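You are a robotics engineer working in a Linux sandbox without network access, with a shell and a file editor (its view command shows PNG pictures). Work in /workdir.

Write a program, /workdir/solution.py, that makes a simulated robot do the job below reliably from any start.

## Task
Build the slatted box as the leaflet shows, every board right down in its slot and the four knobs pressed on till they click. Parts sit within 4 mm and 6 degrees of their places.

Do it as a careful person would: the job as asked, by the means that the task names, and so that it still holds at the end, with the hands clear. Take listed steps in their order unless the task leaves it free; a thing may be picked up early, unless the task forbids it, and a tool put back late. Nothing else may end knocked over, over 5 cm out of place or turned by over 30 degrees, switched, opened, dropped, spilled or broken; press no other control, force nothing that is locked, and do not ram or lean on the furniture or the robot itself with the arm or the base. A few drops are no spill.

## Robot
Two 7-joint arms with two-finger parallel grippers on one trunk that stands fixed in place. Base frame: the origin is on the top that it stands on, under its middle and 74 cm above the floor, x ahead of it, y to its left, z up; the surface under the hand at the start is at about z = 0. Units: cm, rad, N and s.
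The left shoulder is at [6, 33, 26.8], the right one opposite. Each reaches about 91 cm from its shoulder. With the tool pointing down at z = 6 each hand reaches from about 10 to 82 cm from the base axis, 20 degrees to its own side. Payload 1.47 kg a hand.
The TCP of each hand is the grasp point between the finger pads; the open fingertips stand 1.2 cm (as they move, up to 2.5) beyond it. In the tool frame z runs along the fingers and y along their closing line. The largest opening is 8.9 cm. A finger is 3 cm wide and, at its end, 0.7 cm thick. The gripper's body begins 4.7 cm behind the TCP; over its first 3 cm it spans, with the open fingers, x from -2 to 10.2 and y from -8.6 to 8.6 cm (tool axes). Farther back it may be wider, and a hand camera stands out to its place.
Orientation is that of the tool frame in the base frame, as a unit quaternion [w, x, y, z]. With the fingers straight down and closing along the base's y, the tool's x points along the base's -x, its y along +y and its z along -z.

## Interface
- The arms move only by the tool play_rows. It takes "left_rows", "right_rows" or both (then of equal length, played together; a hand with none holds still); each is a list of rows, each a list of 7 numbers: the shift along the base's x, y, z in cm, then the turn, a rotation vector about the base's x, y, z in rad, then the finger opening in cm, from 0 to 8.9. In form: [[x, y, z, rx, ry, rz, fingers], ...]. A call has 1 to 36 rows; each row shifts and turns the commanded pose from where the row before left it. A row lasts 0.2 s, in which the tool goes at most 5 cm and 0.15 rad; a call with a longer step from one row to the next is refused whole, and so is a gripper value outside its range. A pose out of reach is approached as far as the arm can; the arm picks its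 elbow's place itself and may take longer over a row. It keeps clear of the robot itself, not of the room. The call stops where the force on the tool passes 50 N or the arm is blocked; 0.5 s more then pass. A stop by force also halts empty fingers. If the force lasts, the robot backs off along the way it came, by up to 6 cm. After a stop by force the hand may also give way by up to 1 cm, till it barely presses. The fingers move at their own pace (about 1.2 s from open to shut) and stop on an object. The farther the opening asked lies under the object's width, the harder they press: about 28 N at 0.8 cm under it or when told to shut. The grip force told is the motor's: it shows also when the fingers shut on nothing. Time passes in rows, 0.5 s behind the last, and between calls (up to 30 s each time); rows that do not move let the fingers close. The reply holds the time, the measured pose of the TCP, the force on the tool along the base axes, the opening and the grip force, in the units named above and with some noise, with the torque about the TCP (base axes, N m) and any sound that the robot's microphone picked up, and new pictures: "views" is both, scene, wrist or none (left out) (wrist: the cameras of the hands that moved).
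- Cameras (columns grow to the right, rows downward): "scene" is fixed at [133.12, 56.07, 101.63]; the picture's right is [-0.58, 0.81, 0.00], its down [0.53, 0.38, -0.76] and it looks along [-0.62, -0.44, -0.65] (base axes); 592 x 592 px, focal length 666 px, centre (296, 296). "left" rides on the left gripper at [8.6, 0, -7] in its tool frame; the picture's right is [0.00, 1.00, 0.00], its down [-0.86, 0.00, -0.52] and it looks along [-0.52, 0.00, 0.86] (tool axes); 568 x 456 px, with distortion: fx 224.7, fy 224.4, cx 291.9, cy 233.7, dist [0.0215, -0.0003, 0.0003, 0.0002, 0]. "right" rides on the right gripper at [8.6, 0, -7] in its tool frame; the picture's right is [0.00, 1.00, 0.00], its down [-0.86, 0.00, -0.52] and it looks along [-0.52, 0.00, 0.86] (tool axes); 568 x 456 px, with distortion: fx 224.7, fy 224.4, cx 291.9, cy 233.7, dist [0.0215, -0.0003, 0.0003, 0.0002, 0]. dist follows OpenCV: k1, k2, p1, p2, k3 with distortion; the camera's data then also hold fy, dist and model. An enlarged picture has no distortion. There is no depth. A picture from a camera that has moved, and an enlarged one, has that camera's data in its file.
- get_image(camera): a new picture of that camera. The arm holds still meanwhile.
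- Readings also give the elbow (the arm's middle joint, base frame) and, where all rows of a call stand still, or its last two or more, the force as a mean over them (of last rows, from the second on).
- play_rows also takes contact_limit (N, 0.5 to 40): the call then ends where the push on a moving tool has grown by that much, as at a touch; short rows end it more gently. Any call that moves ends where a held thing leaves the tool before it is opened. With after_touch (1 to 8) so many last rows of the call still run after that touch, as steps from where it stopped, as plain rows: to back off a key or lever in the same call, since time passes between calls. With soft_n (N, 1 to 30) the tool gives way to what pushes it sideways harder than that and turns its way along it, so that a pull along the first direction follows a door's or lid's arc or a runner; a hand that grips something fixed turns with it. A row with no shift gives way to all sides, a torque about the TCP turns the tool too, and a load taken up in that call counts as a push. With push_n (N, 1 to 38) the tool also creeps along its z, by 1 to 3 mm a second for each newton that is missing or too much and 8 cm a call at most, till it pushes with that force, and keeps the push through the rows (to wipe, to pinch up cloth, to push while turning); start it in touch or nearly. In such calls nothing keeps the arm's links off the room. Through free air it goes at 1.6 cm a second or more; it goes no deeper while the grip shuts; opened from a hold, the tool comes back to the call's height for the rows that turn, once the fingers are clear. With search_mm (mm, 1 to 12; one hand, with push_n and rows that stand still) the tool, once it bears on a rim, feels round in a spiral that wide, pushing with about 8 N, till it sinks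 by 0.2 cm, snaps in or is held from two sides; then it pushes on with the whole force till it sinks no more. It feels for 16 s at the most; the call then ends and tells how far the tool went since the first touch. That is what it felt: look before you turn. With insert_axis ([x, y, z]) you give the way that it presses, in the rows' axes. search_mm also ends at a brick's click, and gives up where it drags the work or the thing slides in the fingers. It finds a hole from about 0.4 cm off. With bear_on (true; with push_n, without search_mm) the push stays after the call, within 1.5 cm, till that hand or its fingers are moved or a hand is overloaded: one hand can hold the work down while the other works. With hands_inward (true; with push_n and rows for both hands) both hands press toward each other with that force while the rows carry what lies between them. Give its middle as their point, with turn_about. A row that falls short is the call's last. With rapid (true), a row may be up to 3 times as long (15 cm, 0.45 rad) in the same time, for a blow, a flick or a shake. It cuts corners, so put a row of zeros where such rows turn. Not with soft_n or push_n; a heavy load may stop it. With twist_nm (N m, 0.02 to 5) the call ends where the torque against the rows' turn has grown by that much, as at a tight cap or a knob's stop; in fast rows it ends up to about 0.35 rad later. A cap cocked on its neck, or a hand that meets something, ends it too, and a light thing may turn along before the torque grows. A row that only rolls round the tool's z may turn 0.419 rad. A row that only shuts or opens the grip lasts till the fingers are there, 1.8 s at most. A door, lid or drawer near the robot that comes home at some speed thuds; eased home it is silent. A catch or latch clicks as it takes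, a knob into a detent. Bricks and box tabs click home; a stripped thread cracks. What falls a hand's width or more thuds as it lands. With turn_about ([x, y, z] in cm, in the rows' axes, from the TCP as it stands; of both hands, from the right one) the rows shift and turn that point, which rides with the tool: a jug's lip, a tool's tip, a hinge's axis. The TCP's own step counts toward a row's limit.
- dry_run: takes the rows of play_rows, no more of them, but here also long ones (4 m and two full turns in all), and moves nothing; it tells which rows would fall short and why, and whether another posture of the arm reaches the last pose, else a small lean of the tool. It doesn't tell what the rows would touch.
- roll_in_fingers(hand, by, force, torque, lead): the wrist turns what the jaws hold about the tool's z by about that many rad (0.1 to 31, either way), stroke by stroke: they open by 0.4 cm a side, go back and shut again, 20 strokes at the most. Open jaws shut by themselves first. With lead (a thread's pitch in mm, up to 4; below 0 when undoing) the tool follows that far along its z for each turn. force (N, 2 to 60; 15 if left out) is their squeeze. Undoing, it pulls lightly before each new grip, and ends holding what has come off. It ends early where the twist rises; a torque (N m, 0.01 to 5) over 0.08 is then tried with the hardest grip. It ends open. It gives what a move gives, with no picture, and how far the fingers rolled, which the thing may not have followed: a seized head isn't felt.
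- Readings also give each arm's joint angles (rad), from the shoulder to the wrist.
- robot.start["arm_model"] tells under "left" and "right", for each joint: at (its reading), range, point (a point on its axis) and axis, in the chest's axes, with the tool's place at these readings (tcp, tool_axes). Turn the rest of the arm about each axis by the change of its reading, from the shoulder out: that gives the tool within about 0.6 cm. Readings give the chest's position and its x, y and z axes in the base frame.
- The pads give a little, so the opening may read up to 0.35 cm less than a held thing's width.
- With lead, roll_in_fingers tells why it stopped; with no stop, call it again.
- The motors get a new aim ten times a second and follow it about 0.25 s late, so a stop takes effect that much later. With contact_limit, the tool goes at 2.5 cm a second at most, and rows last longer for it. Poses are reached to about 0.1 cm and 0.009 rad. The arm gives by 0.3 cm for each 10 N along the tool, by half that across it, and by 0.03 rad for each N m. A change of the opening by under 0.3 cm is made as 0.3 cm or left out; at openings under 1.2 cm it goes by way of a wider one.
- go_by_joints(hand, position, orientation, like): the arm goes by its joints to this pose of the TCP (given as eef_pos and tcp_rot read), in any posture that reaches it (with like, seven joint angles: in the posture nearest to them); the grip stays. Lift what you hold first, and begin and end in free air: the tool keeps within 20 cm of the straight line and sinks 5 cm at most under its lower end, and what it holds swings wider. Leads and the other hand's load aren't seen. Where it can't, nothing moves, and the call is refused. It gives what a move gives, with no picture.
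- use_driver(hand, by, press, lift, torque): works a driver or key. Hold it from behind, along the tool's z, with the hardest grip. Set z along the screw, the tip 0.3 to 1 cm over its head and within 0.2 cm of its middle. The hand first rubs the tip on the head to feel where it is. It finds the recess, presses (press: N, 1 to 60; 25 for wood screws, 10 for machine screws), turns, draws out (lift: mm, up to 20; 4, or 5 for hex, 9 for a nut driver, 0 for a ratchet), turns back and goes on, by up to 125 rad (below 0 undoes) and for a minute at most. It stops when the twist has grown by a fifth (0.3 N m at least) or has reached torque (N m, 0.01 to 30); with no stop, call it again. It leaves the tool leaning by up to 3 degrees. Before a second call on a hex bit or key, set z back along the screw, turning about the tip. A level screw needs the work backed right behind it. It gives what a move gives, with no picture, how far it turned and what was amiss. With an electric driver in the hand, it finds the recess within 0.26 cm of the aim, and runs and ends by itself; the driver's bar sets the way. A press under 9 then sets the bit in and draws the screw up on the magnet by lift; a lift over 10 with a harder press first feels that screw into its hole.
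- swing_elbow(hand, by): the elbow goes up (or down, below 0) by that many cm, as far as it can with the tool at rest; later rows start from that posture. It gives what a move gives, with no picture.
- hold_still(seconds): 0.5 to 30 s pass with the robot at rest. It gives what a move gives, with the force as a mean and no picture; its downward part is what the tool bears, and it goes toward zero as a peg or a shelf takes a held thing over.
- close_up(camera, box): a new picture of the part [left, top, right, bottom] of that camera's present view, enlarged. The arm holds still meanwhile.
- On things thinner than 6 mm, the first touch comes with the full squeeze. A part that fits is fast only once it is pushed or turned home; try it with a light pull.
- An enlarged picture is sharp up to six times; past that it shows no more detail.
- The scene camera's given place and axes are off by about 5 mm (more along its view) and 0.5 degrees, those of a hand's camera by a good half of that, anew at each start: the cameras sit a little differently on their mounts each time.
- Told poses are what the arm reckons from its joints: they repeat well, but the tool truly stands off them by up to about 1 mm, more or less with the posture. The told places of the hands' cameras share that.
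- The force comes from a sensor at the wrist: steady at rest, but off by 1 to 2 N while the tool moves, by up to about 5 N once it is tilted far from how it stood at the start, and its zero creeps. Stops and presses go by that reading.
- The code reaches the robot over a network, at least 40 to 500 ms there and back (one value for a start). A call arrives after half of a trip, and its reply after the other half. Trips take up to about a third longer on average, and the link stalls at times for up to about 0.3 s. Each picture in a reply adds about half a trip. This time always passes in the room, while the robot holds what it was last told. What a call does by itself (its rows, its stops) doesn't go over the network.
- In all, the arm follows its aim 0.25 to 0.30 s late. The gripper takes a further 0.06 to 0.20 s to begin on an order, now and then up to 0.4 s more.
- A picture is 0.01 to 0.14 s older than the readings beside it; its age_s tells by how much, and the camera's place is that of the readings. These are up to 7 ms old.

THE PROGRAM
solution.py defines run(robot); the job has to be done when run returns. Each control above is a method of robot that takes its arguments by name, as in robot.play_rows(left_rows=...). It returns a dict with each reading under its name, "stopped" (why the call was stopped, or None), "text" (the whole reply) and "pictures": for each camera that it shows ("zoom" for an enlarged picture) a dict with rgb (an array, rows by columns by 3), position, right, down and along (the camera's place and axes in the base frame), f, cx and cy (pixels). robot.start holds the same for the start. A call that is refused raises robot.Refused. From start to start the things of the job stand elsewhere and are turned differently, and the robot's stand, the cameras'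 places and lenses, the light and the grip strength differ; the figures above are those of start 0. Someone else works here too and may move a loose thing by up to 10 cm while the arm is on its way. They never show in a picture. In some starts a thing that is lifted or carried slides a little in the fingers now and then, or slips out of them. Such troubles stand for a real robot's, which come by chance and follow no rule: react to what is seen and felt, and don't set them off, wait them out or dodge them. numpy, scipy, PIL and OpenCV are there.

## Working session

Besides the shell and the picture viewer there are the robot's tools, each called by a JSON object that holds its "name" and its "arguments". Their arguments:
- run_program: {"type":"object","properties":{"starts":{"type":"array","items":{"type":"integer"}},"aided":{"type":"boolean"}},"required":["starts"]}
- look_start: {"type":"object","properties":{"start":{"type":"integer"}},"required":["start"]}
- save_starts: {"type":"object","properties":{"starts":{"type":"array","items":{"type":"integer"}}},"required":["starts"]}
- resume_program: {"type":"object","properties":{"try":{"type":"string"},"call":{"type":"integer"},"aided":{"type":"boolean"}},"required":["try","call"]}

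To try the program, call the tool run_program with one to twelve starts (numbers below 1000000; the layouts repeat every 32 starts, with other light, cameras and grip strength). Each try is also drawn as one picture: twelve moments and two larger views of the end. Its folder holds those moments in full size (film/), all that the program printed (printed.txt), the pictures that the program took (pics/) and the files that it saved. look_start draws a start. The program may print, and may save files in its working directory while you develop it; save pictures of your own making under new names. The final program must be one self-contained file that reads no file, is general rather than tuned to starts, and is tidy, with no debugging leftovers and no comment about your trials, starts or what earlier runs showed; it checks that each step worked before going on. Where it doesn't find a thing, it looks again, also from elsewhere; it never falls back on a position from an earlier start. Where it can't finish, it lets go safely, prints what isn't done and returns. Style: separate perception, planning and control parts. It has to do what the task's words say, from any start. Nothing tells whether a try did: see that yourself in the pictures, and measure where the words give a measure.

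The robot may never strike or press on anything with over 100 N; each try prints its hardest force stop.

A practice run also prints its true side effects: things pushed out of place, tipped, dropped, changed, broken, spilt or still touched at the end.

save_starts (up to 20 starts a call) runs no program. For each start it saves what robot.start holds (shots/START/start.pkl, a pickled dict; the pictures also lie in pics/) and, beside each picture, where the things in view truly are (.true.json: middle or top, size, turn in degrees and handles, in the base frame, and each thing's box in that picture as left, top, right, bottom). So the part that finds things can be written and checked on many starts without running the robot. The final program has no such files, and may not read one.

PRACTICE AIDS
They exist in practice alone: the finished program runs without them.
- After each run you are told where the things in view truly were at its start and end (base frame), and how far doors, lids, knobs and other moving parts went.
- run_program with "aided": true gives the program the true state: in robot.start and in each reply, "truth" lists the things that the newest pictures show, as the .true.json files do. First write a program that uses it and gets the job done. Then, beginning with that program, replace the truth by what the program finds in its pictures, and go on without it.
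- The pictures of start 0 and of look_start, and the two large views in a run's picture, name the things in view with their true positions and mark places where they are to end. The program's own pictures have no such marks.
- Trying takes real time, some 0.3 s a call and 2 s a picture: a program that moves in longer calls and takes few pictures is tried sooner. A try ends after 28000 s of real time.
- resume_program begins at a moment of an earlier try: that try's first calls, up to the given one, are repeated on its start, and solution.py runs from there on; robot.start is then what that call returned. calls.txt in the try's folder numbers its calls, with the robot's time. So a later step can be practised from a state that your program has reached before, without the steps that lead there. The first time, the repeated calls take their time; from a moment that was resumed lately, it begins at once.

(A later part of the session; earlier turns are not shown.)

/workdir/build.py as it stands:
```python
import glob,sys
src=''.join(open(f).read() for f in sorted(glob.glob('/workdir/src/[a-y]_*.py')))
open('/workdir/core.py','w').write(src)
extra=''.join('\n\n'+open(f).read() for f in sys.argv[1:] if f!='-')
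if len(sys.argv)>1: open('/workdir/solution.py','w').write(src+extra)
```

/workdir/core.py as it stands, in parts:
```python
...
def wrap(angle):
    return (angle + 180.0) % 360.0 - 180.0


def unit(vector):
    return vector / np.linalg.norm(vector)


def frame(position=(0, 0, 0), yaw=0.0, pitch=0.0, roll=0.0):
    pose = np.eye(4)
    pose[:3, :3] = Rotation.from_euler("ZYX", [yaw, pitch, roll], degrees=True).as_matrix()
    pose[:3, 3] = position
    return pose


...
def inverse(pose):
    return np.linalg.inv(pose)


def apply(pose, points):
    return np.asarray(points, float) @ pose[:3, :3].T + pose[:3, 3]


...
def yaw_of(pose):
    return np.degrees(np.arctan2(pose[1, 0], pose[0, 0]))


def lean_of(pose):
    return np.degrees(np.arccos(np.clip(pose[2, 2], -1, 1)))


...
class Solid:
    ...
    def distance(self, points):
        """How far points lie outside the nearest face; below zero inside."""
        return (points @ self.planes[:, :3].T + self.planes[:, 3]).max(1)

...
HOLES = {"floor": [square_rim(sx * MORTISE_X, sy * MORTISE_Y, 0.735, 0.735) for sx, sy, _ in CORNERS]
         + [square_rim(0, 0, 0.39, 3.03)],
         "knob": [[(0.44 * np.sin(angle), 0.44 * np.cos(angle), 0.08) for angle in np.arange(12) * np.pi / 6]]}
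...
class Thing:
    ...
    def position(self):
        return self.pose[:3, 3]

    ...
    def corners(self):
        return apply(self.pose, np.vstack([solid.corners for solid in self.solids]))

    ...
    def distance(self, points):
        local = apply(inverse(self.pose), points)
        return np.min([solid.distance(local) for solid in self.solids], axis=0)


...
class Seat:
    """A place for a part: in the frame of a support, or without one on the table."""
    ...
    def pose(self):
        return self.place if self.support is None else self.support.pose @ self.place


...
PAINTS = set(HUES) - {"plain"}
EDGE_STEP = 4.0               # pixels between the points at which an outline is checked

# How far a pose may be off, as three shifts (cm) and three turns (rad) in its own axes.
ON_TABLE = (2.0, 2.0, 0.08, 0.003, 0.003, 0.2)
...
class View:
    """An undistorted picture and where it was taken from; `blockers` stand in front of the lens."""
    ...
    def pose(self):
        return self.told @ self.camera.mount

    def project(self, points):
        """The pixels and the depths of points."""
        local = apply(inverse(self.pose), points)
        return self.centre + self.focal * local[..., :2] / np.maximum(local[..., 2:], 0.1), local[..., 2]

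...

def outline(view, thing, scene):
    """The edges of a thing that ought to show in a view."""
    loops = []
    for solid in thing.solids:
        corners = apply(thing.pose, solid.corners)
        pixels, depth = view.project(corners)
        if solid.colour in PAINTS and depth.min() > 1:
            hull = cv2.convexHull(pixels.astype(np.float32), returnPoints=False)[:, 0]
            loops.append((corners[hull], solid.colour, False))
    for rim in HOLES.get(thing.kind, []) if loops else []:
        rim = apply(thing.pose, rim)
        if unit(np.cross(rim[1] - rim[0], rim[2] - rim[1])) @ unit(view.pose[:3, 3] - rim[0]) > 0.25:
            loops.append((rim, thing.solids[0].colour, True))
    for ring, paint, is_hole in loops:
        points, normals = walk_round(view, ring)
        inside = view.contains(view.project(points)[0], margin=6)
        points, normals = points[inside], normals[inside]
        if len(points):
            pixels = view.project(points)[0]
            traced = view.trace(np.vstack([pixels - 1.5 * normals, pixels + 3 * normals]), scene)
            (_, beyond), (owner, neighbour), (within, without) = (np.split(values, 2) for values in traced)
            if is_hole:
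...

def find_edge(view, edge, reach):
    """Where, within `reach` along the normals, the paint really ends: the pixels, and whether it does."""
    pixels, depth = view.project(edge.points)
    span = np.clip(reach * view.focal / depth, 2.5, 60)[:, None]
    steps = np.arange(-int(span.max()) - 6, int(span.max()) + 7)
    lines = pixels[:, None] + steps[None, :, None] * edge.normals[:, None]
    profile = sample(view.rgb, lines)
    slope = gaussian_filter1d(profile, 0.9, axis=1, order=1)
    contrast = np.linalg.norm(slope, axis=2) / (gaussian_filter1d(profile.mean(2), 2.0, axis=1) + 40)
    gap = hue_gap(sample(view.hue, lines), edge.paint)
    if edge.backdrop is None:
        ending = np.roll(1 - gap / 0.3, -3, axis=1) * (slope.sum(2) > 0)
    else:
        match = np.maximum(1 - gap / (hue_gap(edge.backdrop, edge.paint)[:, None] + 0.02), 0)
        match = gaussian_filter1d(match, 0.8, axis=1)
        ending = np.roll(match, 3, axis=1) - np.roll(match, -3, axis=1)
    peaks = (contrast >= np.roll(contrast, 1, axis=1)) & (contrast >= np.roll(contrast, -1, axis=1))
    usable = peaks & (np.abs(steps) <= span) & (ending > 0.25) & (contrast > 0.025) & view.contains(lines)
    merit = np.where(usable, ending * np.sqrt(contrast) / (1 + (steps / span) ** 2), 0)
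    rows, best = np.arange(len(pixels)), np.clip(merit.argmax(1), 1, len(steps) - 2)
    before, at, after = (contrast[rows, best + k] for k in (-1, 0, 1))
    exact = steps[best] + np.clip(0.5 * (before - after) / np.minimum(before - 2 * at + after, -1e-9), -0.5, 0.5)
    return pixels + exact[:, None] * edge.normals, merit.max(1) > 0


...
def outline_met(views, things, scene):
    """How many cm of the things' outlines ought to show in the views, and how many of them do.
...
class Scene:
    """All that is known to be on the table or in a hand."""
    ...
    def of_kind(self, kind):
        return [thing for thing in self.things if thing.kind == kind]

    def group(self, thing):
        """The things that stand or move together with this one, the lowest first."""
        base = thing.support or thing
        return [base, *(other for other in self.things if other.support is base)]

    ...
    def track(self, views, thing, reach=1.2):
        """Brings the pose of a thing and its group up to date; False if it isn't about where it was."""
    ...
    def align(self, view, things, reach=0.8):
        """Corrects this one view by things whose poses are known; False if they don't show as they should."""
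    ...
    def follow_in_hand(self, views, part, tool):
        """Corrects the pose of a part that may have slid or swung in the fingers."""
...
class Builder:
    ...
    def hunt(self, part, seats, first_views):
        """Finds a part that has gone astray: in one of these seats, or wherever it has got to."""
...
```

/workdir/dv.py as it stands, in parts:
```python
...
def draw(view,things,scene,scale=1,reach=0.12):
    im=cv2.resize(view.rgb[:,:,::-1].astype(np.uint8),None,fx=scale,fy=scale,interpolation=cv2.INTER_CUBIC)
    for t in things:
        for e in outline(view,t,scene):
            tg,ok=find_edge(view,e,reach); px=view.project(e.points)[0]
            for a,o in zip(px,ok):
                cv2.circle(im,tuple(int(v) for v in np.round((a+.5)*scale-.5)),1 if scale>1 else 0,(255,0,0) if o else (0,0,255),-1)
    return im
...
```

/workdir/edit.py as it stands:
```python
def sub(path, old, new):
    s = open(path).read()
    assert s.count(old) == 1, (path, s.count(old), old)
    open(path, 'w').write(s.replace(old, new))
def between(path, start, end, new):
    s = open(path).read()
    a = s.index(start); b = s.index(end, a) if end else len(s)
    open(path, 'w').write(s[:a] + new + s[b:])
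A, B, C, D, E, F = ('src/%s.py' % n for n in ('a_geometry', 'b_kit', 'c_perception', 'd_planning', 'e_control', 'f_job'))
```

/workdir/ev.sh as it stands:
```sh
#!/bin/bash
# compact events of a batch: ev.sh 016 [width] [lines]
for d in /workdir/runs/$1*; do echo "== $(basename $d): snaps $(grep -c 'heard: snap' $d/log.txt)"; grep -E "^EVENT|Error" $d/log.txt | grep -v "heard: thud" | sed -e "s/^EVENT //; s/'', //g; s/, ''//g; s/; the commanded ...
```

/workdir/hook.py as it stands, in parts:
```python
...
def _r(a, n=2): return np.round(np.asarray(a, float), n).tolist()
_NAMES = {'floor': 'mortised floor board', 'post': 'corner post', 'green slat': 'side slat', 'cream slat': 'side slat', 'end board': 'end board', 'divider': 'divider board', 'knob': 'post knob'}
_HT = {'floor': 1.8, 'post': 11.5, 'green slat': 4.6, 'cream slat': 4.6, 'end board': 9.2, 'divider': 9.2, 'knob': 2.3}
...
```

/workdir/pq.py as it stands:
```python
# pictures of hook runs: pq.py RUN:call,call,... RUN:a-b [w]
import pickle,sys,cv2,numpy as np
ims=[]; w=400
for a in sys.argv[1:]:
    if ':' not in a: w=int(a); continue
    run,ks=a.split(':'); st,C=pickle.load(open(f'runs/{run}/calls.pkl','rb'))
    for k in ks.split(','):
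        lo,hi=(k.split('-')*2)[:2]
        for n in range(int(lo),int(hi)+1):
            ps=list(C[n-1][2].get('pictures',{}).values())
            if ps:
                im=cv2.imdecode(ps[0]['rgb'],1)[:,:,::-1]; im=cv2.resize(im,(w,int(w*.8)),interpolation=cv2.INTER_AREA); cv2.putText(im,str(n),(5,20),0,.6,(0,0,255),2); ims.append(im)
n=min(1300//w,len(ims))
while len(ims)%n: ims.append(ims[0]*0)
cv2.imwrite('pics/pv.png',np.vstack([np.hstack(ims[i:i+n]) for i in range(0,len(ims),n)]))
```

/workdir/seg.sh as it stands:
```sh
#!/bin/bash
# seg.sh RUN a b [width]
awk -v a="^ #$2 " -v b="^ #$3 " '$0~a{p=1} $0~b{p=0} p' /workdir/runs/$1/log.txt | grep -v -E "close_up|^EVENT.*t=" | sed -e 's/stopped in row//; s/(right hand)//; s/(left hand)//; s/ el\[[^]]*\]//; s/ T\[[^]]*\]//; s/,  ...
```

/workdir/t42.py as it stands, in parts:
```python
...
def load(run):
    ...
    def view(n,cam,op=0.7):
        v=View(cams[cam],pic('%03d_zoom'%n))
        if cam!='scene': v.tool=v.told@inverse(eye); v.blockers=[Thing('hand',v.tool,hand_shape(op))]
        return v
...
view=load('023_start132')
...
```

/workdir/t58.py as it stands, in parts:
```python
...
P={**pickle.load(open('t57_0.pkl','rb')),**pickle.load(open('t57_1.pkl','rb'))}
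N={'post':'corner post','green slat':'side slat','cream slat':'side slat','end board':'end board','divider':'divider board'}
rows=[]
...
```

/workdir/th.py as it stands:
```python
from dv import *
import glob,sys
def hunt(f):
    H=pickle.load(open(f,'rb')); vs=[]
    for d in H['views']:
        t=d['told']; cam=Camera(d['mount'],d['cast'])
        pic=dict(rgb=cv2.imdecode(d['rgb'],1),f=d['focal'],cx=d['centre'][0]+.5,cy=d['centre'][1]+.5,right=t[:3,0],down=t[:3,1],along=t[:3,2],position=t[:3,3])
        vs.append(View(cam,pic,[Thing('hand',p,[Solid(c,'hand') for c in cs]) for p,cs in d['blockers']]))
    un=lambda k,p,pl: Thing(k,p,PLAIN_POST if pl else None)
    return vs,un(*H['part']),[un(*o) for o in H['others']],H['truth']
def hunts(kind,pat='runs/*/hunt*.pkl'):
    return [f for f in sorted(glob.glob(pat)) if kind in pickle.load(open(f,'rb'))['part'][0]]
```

```bash
cd /workdir && for s in 238 230 229; do ./ev.sh 034_start$s 120 40 | tr ';' '\n' | grep -v misfit | head -14 | tr '\n' ';'; echo; done; ./seg.sh 034_start238 74 84 200 | grep -v "met [0-9]/"
```

```text
== 034_start238: snaps 4;DROP post [57.0,50.0,24.0];#42 ff post -> True [55.1,46.4,5.2] lean 66  E [-0.03,-0.1,-0.19];#49 ff post -> True [55.3,46.5,5.6] lean 67  E [-0.35,0.0,-0.15];#56 ff post -> True [53.3,38.6,6.8] lean 48  E [-2.08,0.44,-0.14];#63 ff post -> True [53.8,40.4,5.5] lean 59  E [-0.0,0.24,-0.17];rescue left post rims False tilt 37 roll -1 grasp [0.0,0.0,9.4] -> None [45.0,14.0,1.0] cost 5.6 0s;#75 track [floor] -> False;#81 track [floor] -> False;#82 put [post] -> False;rescue None 2s;righting left lean 59 grasp tilt 20 world tilt -11 -> [50.0,-12.0,1.0] lean 90 cost 3.7;#118 ff post -> True [42.3,-12.2,1.3] lean 90  E [-0.08,0.0,-0.15];#126 ff post -> True [42.3,-12.2,1.3] lean 90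  E [-0.0,-0.07,-0.12];
== 034_start230: snaps 4;DROP end board [42.0,24.0,23.0];#170 ff end board -> True [45.1,21.1,2.9] lean 90  E [0.12,0.1,0.01];#177 ff end board -> True [45.1,21.1,2.8] lean 90  E [0.08,0.04,0.01];rescue left end board rims True tilt -0 roll -0 grasp [0.7,2.0,2.8] -> ([-4.0,0.0,8.2],0) [46.0,17.0,1.0] cost 9.6 1s;DROP green slat [62.0,-33.0,16.0];#246 find_seated [green slat,green slat] -> True;#257 put [green slat] -> False;#259 t=566 [63.08,-22.99,24.57] (right hand): the held thing left the tool;#265 ff green slat -> True [62.7,-19.5,0.3] lean 90  E [0.12,-0.06,0.05];#272 ff green slat -> True [62.7,-19.5,0.3] lean 90  E [0.11,0.07,-0.04];rescue None 0s;righting None;dragging green slat (right,[62.5,-19.2,3.3],-10,[-7.9,-4.4,0.0]);
== 034_start229: snaps 4;#119 lower divider short 0.99;DROP end board [46.0,3.0,24.0];#144 ff end board -> True [49.8,6.9,3.9] lean 108  E [0.03,-0.1,0.17];#154 ff end board -> False [49.8,6.9,3.9] lean 108  E [0.03,-0.1,0.17];#159 ff end board -> True [49.9,7.0,4.1] lean 69  E [-0.06,0.14,-0.16];#167 ff end board -> True [49.9,6.9,3.9] lean 71  E [0.02,0.06,-0.1];rescue left end board rims True tilt -7 roll -19 grasp [-0.7,2.4,2.8] -> ([4.0,0.0,8.2],0) [45.0,11.0,1.0] cost 37.2 0s;#198 lower end board short -0.45;#198 insert [end board] -> False;#200 shows_seated [end board] -> True;DROP green slat [59.0,-33.0,24.0];#279 ff green slat -> True [46.9,-33.4,0.4] lean 90  E [-0.01,0.05,-0.0];#286 ff green slat -> True [46.9,-33.4,0.4] lean 90  E [0.03,0.05,0.0];
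 #74 l 8x[0.32,0.25,-10.82] g0.0  -> [45.66,14.04,13.62] F[0.0,-0.4,-0.3] op 2.63/28 
EVENT #75 track ['','floor'] -> False
 #76 l 8x[0.0,0.0,10.83] g0.0  -> [45.61,14.0,24.44] F[-0.2,-0.2,-0.1] op 2.63/28 
 #77 l 3x[-0.29,-0.05,0.02] g0.0  -> [45.39,13.95,24.52] F[0.4,-0.1,-0.4] op 2.63/28 
   fit floor(1) mv [-0.0,0.02,-0.06] rot [-0.04,0.05,-0.07] met 44/44=1.00 at [57.39,11.11,-0.06] -163.2 ERR [-0.17,-0.27,-0.06] yaw 0.8 tilt 0/0.1
   align [0.51,-0.25,-0.8] [-0.2,0.05,-0.01] 1.0
   fit post(1) in hand mv [-0.05,0.03,0.02] rot [0.01,0.41,0.0] met 28/31=0.90 at [44.94,13.9,15.09] -163.1 ERR [-0.03,-0.08,-0.06] yaw -0.1 tilt 0/0.7 [[17.0,15.0],[14.0,13.0]]
 #80 l 8x[0.33,0.07,-10.84] g0.0  -> [45.63,14.02,13.64] F[0.2,-0.2,-0.1] op 2.63/28 
EVENT #81 track ['','floor'] -> False
 #82 l 8x[0.0,0.0,10.84] g0.0  -> [45.69,14.05,24.47] F[0.1,0.0,0.0] op 2.63/28 
EVENT #82 put ['','post',''] -> False
 #83 l 12x[9.24,31.37,0.01] g0.0  -> [54.91,45.45,24.51] F[0.8,-0.3,0.0] op 2.59/28 
```

```bash
cd /workdir && ./seg.sh 034_start238 70 77 200 | grep -E "floor|#"; ./seg.sh 034_start238 80 82 200; python pq.py 460 034_start238:72,75,81; grep -l "track \['', 'floor'\] -> False" runs/0[23]*/log.txt | tr '\n' ' '
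```

```text
 #70 l 14x[-0.12,0.03,17.28] g0.0  -> [54.42,43.16,24.5] F[-0.2,0.7,-0.5] op 2.63/28 
 #71 l 14x[-9.09,-29.47,0.03] g0.0  -> [45.31,13.69,24.55] F[0.3,-0.1,-0.4] op 2.63/28 
   fit floor(1) mv [-0.07,-0.2,-0.04] rot [-0.03,0.04,0.02] met 43/43=1.00 at [57.38,11.13,-0.04] -163.1 ERR [-0.17,-0.3,-0.04] yaw 0.9 tilt 0/0.0
 #74 l 8x[0.32,0.25,-10.82] g0.0  -> [45.66,14.04,13.62] F[0.0,-0.4,-0.3] op 2.63/28 
   fit floor(1) mv [-0.0,0.0,0.0] rot [-0.0,0.0,0.0] met 0/0=0.00 at [57.38,11.13,-0.0] -163.1 ERR [-0.17,-0.3,-0.0] yaw 0.9 tilt 0/0.0
EVENT #75 track ['','floor'] -> False
 #76 l 8x[0.0,0.0,10.83] g0.0  -> [45.61,14.0,24.44] F[-0.2,-0.2,-0.1] op 2.63/28 
 #80 l 8x[0.33,0.07,-10.84] g0.0  -> [45.63,14.02,13.64] F[0.2,-0.2,-0.1] op 2.63/28 
   fit floor(1) mv [-0.0,-0.0,0.0] rot [0.0,0.0,-0.0] met 0/0=0.00 at [57.39,11.11,0.0] -163.2 ERR [-0.18,-0.27,-0.0] yaw 0.8 tilt 0/0.0
EVENT #81 track ['','floor'] -> False
runs/020_start64/log.txt runs/034_start238/log.txt 
```

View /workdir/pics/pv.png

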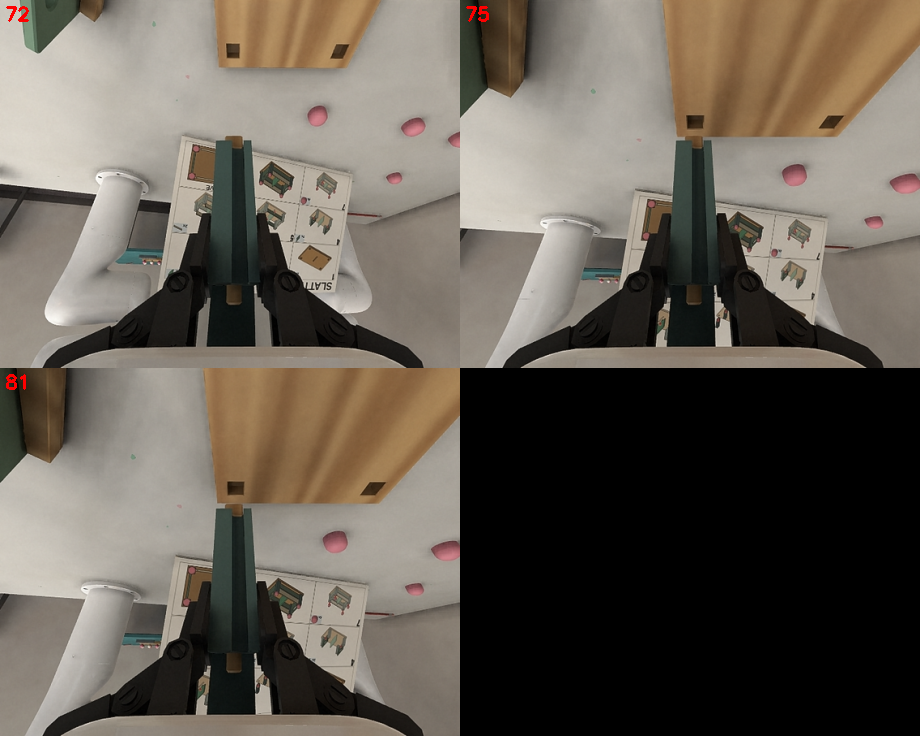

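```bash
cd /workdir && cp -r src src_v29b && cat > e14.py <<'EOF'
from edit import *
between(C, 'def outline(view, thing, scene):', '    for ring, paint, is_hole in loops:', '''def silhouette(view, solid, pose):
    """The ring of points round a body as it shows in a view, leaving out what isn't ahead of the lens."""
    points = apply(pose, solid.corners)
    if view.project(points)[1].min() < NEAREST:
        points = np.vstack([points, apply(pose, solid.skin)])
    pixels, depth = view.project(points)
    points, pixels = points[depth > NEAREST], pixels[depth > NEAREST].astype(np.float32)
    return points[cv2.convexHull(pixels, returnPoints=False)[:, 0]] if len(points) > 2 else None


def outline(view, thing, scene):
    """The edges of a thing that ought to show in a view."""
    rings = [(silhouette(view, solid, thing.pose), solid.colour) for solid in thing.solids if solid.colour in PAINTS]
    loops = [(ring, paint, False) for ring, paint in rings if ring is not None]
    for rim in HOLES.get(thing.kind, []):
        rim = apply(thing.pose, rim)
        facing = unit(np.cross(rim[1] - rim[0], rim[2] - rim[1])) @ unit(view.pose[:3, 3] - rim[0])
        if facing > 0.25 and view.project(rim)[1].min() > NEAREST:
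            loops.append((rim, thing.solids[0].colour, True))
''')
sub(C, '''at which an outline is checked
''', '''at which an outline is checked
NEAREST = 2.5                 # the least depth at which anything shows
''')
EOF
python e14.py && python build.py && cat replay.py
```

```text
import sys,os,pickle,cv2,numpy as np,importlib.util,tempfile
run=sys.argv[1]; d='/workdir/runs/'+run
start,C=pickle.load(open(d+'/calls.pkl','rb'))
os.chdir(tempfile.mkdtemp())
spec=importlib.util.spec_from_file_location('old',d+'/solution.py'); m=importlib.util.module_from_spec(spec); sys.modules['old']=m; spec.loader.exec_module(m)
m._STATE['replay']=True
class Rob:
    class Refused(Exception): pass
    def __init__(s): s.start=start; s.i=0
    def __getattr__(s,name):
        def f(**kw):
            n,k,rep=C[s.i]; s.i+=1
            assert n==name,(s.i,n,name)
            rep=dict(rep); rep['pictures']={a:dict(v,rgb=cv2.imdecode(v['rgb'],1)) for a,v in rep['pictures'].items()}
            C[s.i-1]=None
            return rep
        return f
rob=Rob()
def dump(tag,self,views,part,tool):
    pack=lambda t:(t.kind,t.pose,t.solids is m.PLAIN_POST)
    pickle.dump(dict(views=[dict(rgb=cv2.imencode('.png',v.rgb.astype(np.uint8))[1],focal=v.focal,centre=v.centre,told=v.told,mount=v.camera.mount,cast=v.camera.cast,blockers=[(b.pose,[s.corners for s in b.solids]) for b in v.blockers]) for v in views],others=[pack(t) for t in self.things if t is not part],part=pack(part),truth=m._STATE['truth'],tool=tool),open('/workdir/cases/%s_%s_%03d.pkl'%(tag,run,rob.i),'wb'))
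f0,r0=m.Scene.follow_in_hand,m.Scene.refit
def f(self,views,part,tool):
    if part.kind!='knob': dump('hand',self,views,part,tool)
    return f0(self,views,part,tool)
def r(self,views,part):
    dump('refit',self,views,part,None); return r0(self,views,part)
m.Scene.follow_in_hand,m.Scene.refit=f,r
m.run(rob); print(run,rob.i,len(C))
```

```bash
cd /workdir && mkdir -p cases2 && sed -e "s#/workdir/cases/#/workdir/cases2/#; s/    if part.kind!='knob': dump('hand',self,views,part,tool)/    if part.kind=='end board': os._exit(0)\n    dump('hand',self,views,part,tool)/; s/    dump('refit',self,views,part,None); return/    return/" replay.py > replay2.py && ls runs | grep -E "^03[34]|029_start180" | xargs -P 2 -I{} sh -c 'OMP_NUM_THREADS=1 timeout 200 python replay2.py {} > /dev/null 2>&1'; ls cases2 | wc -l
```

```text
Still running in the background as job /tmp/bash_jobs.1000/ff61c9e36780 (pid 15012).
```

```bash
cd /workdir && cat > t60.py <<'EOF'
from th import *
import core
src=open('src_v29b/c_perception.py').read(); a=src.index('def outline(view'); b=src.index('def find_edge')
new=core.outline; exec(src[a:b].replace('def outline(','def outline_old('),core.__dict__); old=core.outline_old
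N={'post':'corner post','divider':'divider board'}
for f in sorted(glob.glob('cases2/hand_*.pkl'))[int(sys.argv[1])::2]:
    H=pickle.load(open(f,'rb')); res=[]
    for fn in (old,new):
        core.outline=fn
        vs,part,others,truth=hunt(f); sc=Scene(); sc.things=others+[part]
        floor=sc.of_kind('floor')[0]
        if floor.distance(part.position[None]*[1,1,0]+[0,0,1])[0]>0 or part.position[2]>6 or len(vs)!=2 or lean_of(part.pose)>10: break
        if vs[0].project(floor.corners())[1].min()>2.5: break
        for t in others:
            if t is not floor and t.kind in N and abs(t.position[2]-0.6)<0.25 and floor.distance(t.position[None])[0]<0.1: t.seat=Seat(t.kind,frame(),floor,1,(0,))
        ok=sc.track(vs[:1],floor); sc.align(vs[1],sc.group(floor)); sc.follow_in_hand(vs,part,H['tool'])
        tf=[q for q in truth if q['name'].startswith('mortised')]; tp=[q for q in truth if q['name']==N[part.kind]]
        if not tf or not tp: break
        tp=min(tp,key=lambda q:np.linalg.norm(part.middle-q['centre'])); F=frame(np.r_[tf[0]['centre'][:2],0],tf[0]['yaw'])
        if abs(wrap(yaw_of(F)-yaw_of(floor.pose)))>90: F=F@frame(yaw=180)
        e=apply(inverse(floor.pose),part.middle)-apply(inverse(F),np.array(tp['centre']))
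        res.append((ok,round(outline_met(vs[:1],[floor],sc.things)[0]),e[:2].round(2).tolist(),round(float(np.linalg.norm(e[:2])),2)))
    if len(res)==2: print(f[12:-4],part.kind,*res)
EOF
sleep 200; cat /tmp/bash_jobs.1000/ff61c9e36780/rc; ls cases2 | wc -l
```

```text
0
304
```

```bash
cd /workdir && (OMP_NUM_THREADS=1 python t60.py 0 > o1.txt & OMP_NUM_THREADS=1 python t60.py 1 > o2.txt; wait); cat o1.txt o2.txt | sort
```

```text
(no output)
```

```bash
cd /workdir && python - <<'EOF'
from th import *
out=[]
for f in sorted(glob.glob('cases2/hand_*.pkl')):
    vs,part,others,truth=hunt(f); floor=[t for t in others if t.kind=='floor'][0]
    if part.position[2]<6 and floor.distance(part.position[None]*[1,1,0]+[0,0,1])[0]<0: out.append(round(float(vs[0].project(floor.corners())[1].min()),1))
print(len(out),sorted(out))
EOF
```

```text
139 [8.1, 8.1, 8.3, 8.3, 8.5, 8.6, 8.6, 8.7, 8.7, 8.7, 8.8, 8.8, 8.8, 9.0, 9.1, 9.3, 9.4, 9.5, 9.6, 9.8, 12.7, 12.9, 13.0, 13.0, 13.1, 13.1, 13.2, 13.3, 13.3, 13.3, 13.4, 13.6, 13.7, 13.8, 13.8, 13.9, 13.9, 14.3, 14.6, 15.0, 15.0, 15.0, 15.0, 15.1, 15.3, 15.3, 15.3, 15.4, 15.4, 15.5, 15.6, 15.6, 15.6, 15.7, 15.7, 16.0, 16.0, 16.0, 16.1, 17.1, 17.4, 17.5, 17.6, 17.6, 18.0, 19.0, 19.3, 19.3, 19.4, 19.4, 19.4, 19.4, 19.5, 19.5, 19.5, 19.5, 19.6, 19.6, 19.6, 19.6, 19.6, 19.6, 19.7, 19.8, 19.9, 19.9, 20.0, 20.0, 20.3, 20.4, 20.5, 20.5, 20.6, 20.6, 20.6, 20.7, 20.7, 20.8, 20.8, 20.9, 20.9, 21.0, 21.2, 21.2, 21.3, 21.3, 21.3, 21.4, 21.4, 21.4, 21.4, 21.4, 21.5, 21.5, 21.5, 21.5, 21.5, 21.6, 21.6, 21.7, 21.7, 21.7, 21.7, 21.7, 21.7, 21.7, 21.7, 21.8, 21.8, 21.9, 22.2, 22.2, 22.2, 22.2, 22.3, 22.4, 22.4, 22.6, 22.7]
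```

```bash
cd /workdir && python - <<'EOF'
from th import *
start,C=pickle.load(open('runs/034_start238/calls.pkl','rb'))
vs,part,others,truth=hunt('cases2/hand_034_start238_073.pkl')
p=C[74][2]['pictures']['zoom']; p=dict(p,rgb=cv2.imdecode(p['rgb'],1))
v=View(vs[0].camera,p); sc=Scene(); sc.things=others; floor=sc.of_kind('floor')[0]
print(v.project(floor.corners())[1].round(1)); t=time.time()
print(sc.track([v],floor),outline_met([v],[floor],others),floor.position.round(2),yaw_of(floor.pose),time.time()-t)
cv2.imwrite('pics/a.png',draw(v,[floor],others))
EOF
```

```text
[-2.4 -3.3 -2.3 -3.2 19.2 18.3 19.3 18.4]
True (np.float64(46.23289694651362), np.float64(44.61988067016811)) [ 5.736e+01  1.106e+01 -5.000e-02] -163.1156635151818 0.07823371887207031
```

```bash
cd /workdir && cp -r src src_v30 && python build.py - && awk 'length>120' solution.py; wc -l solution.py; python - <<'EOF'
import ast,re,collections
s=open('/workdir/solution.py').read(); t=ast.parse(s)
names=[n.name for n in ast.walk(t) if isinstance(n,(ast.FunctionDef,ast.ClassDef))]
for n in t.body:
    if isinstance(n,ast.Assign):
        for x in ast.walk(n.targets[0]):
            if isinstance(x,ast.Name): names.append(x.id)
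    if isinstance(n,(ast.Import,ast.ImportFrom)): names+=[a.asname or a.name for a in n.names]
print([n for n in names if len(re.findall(r'\b%s\b'%n,s))<2])
print(re.findall(r'open\(|pickle|truth|debug|TODO',s))
EOF
cp solution.py sol_v30.py
```

```text
2191 solution.py
['run']
[]
```

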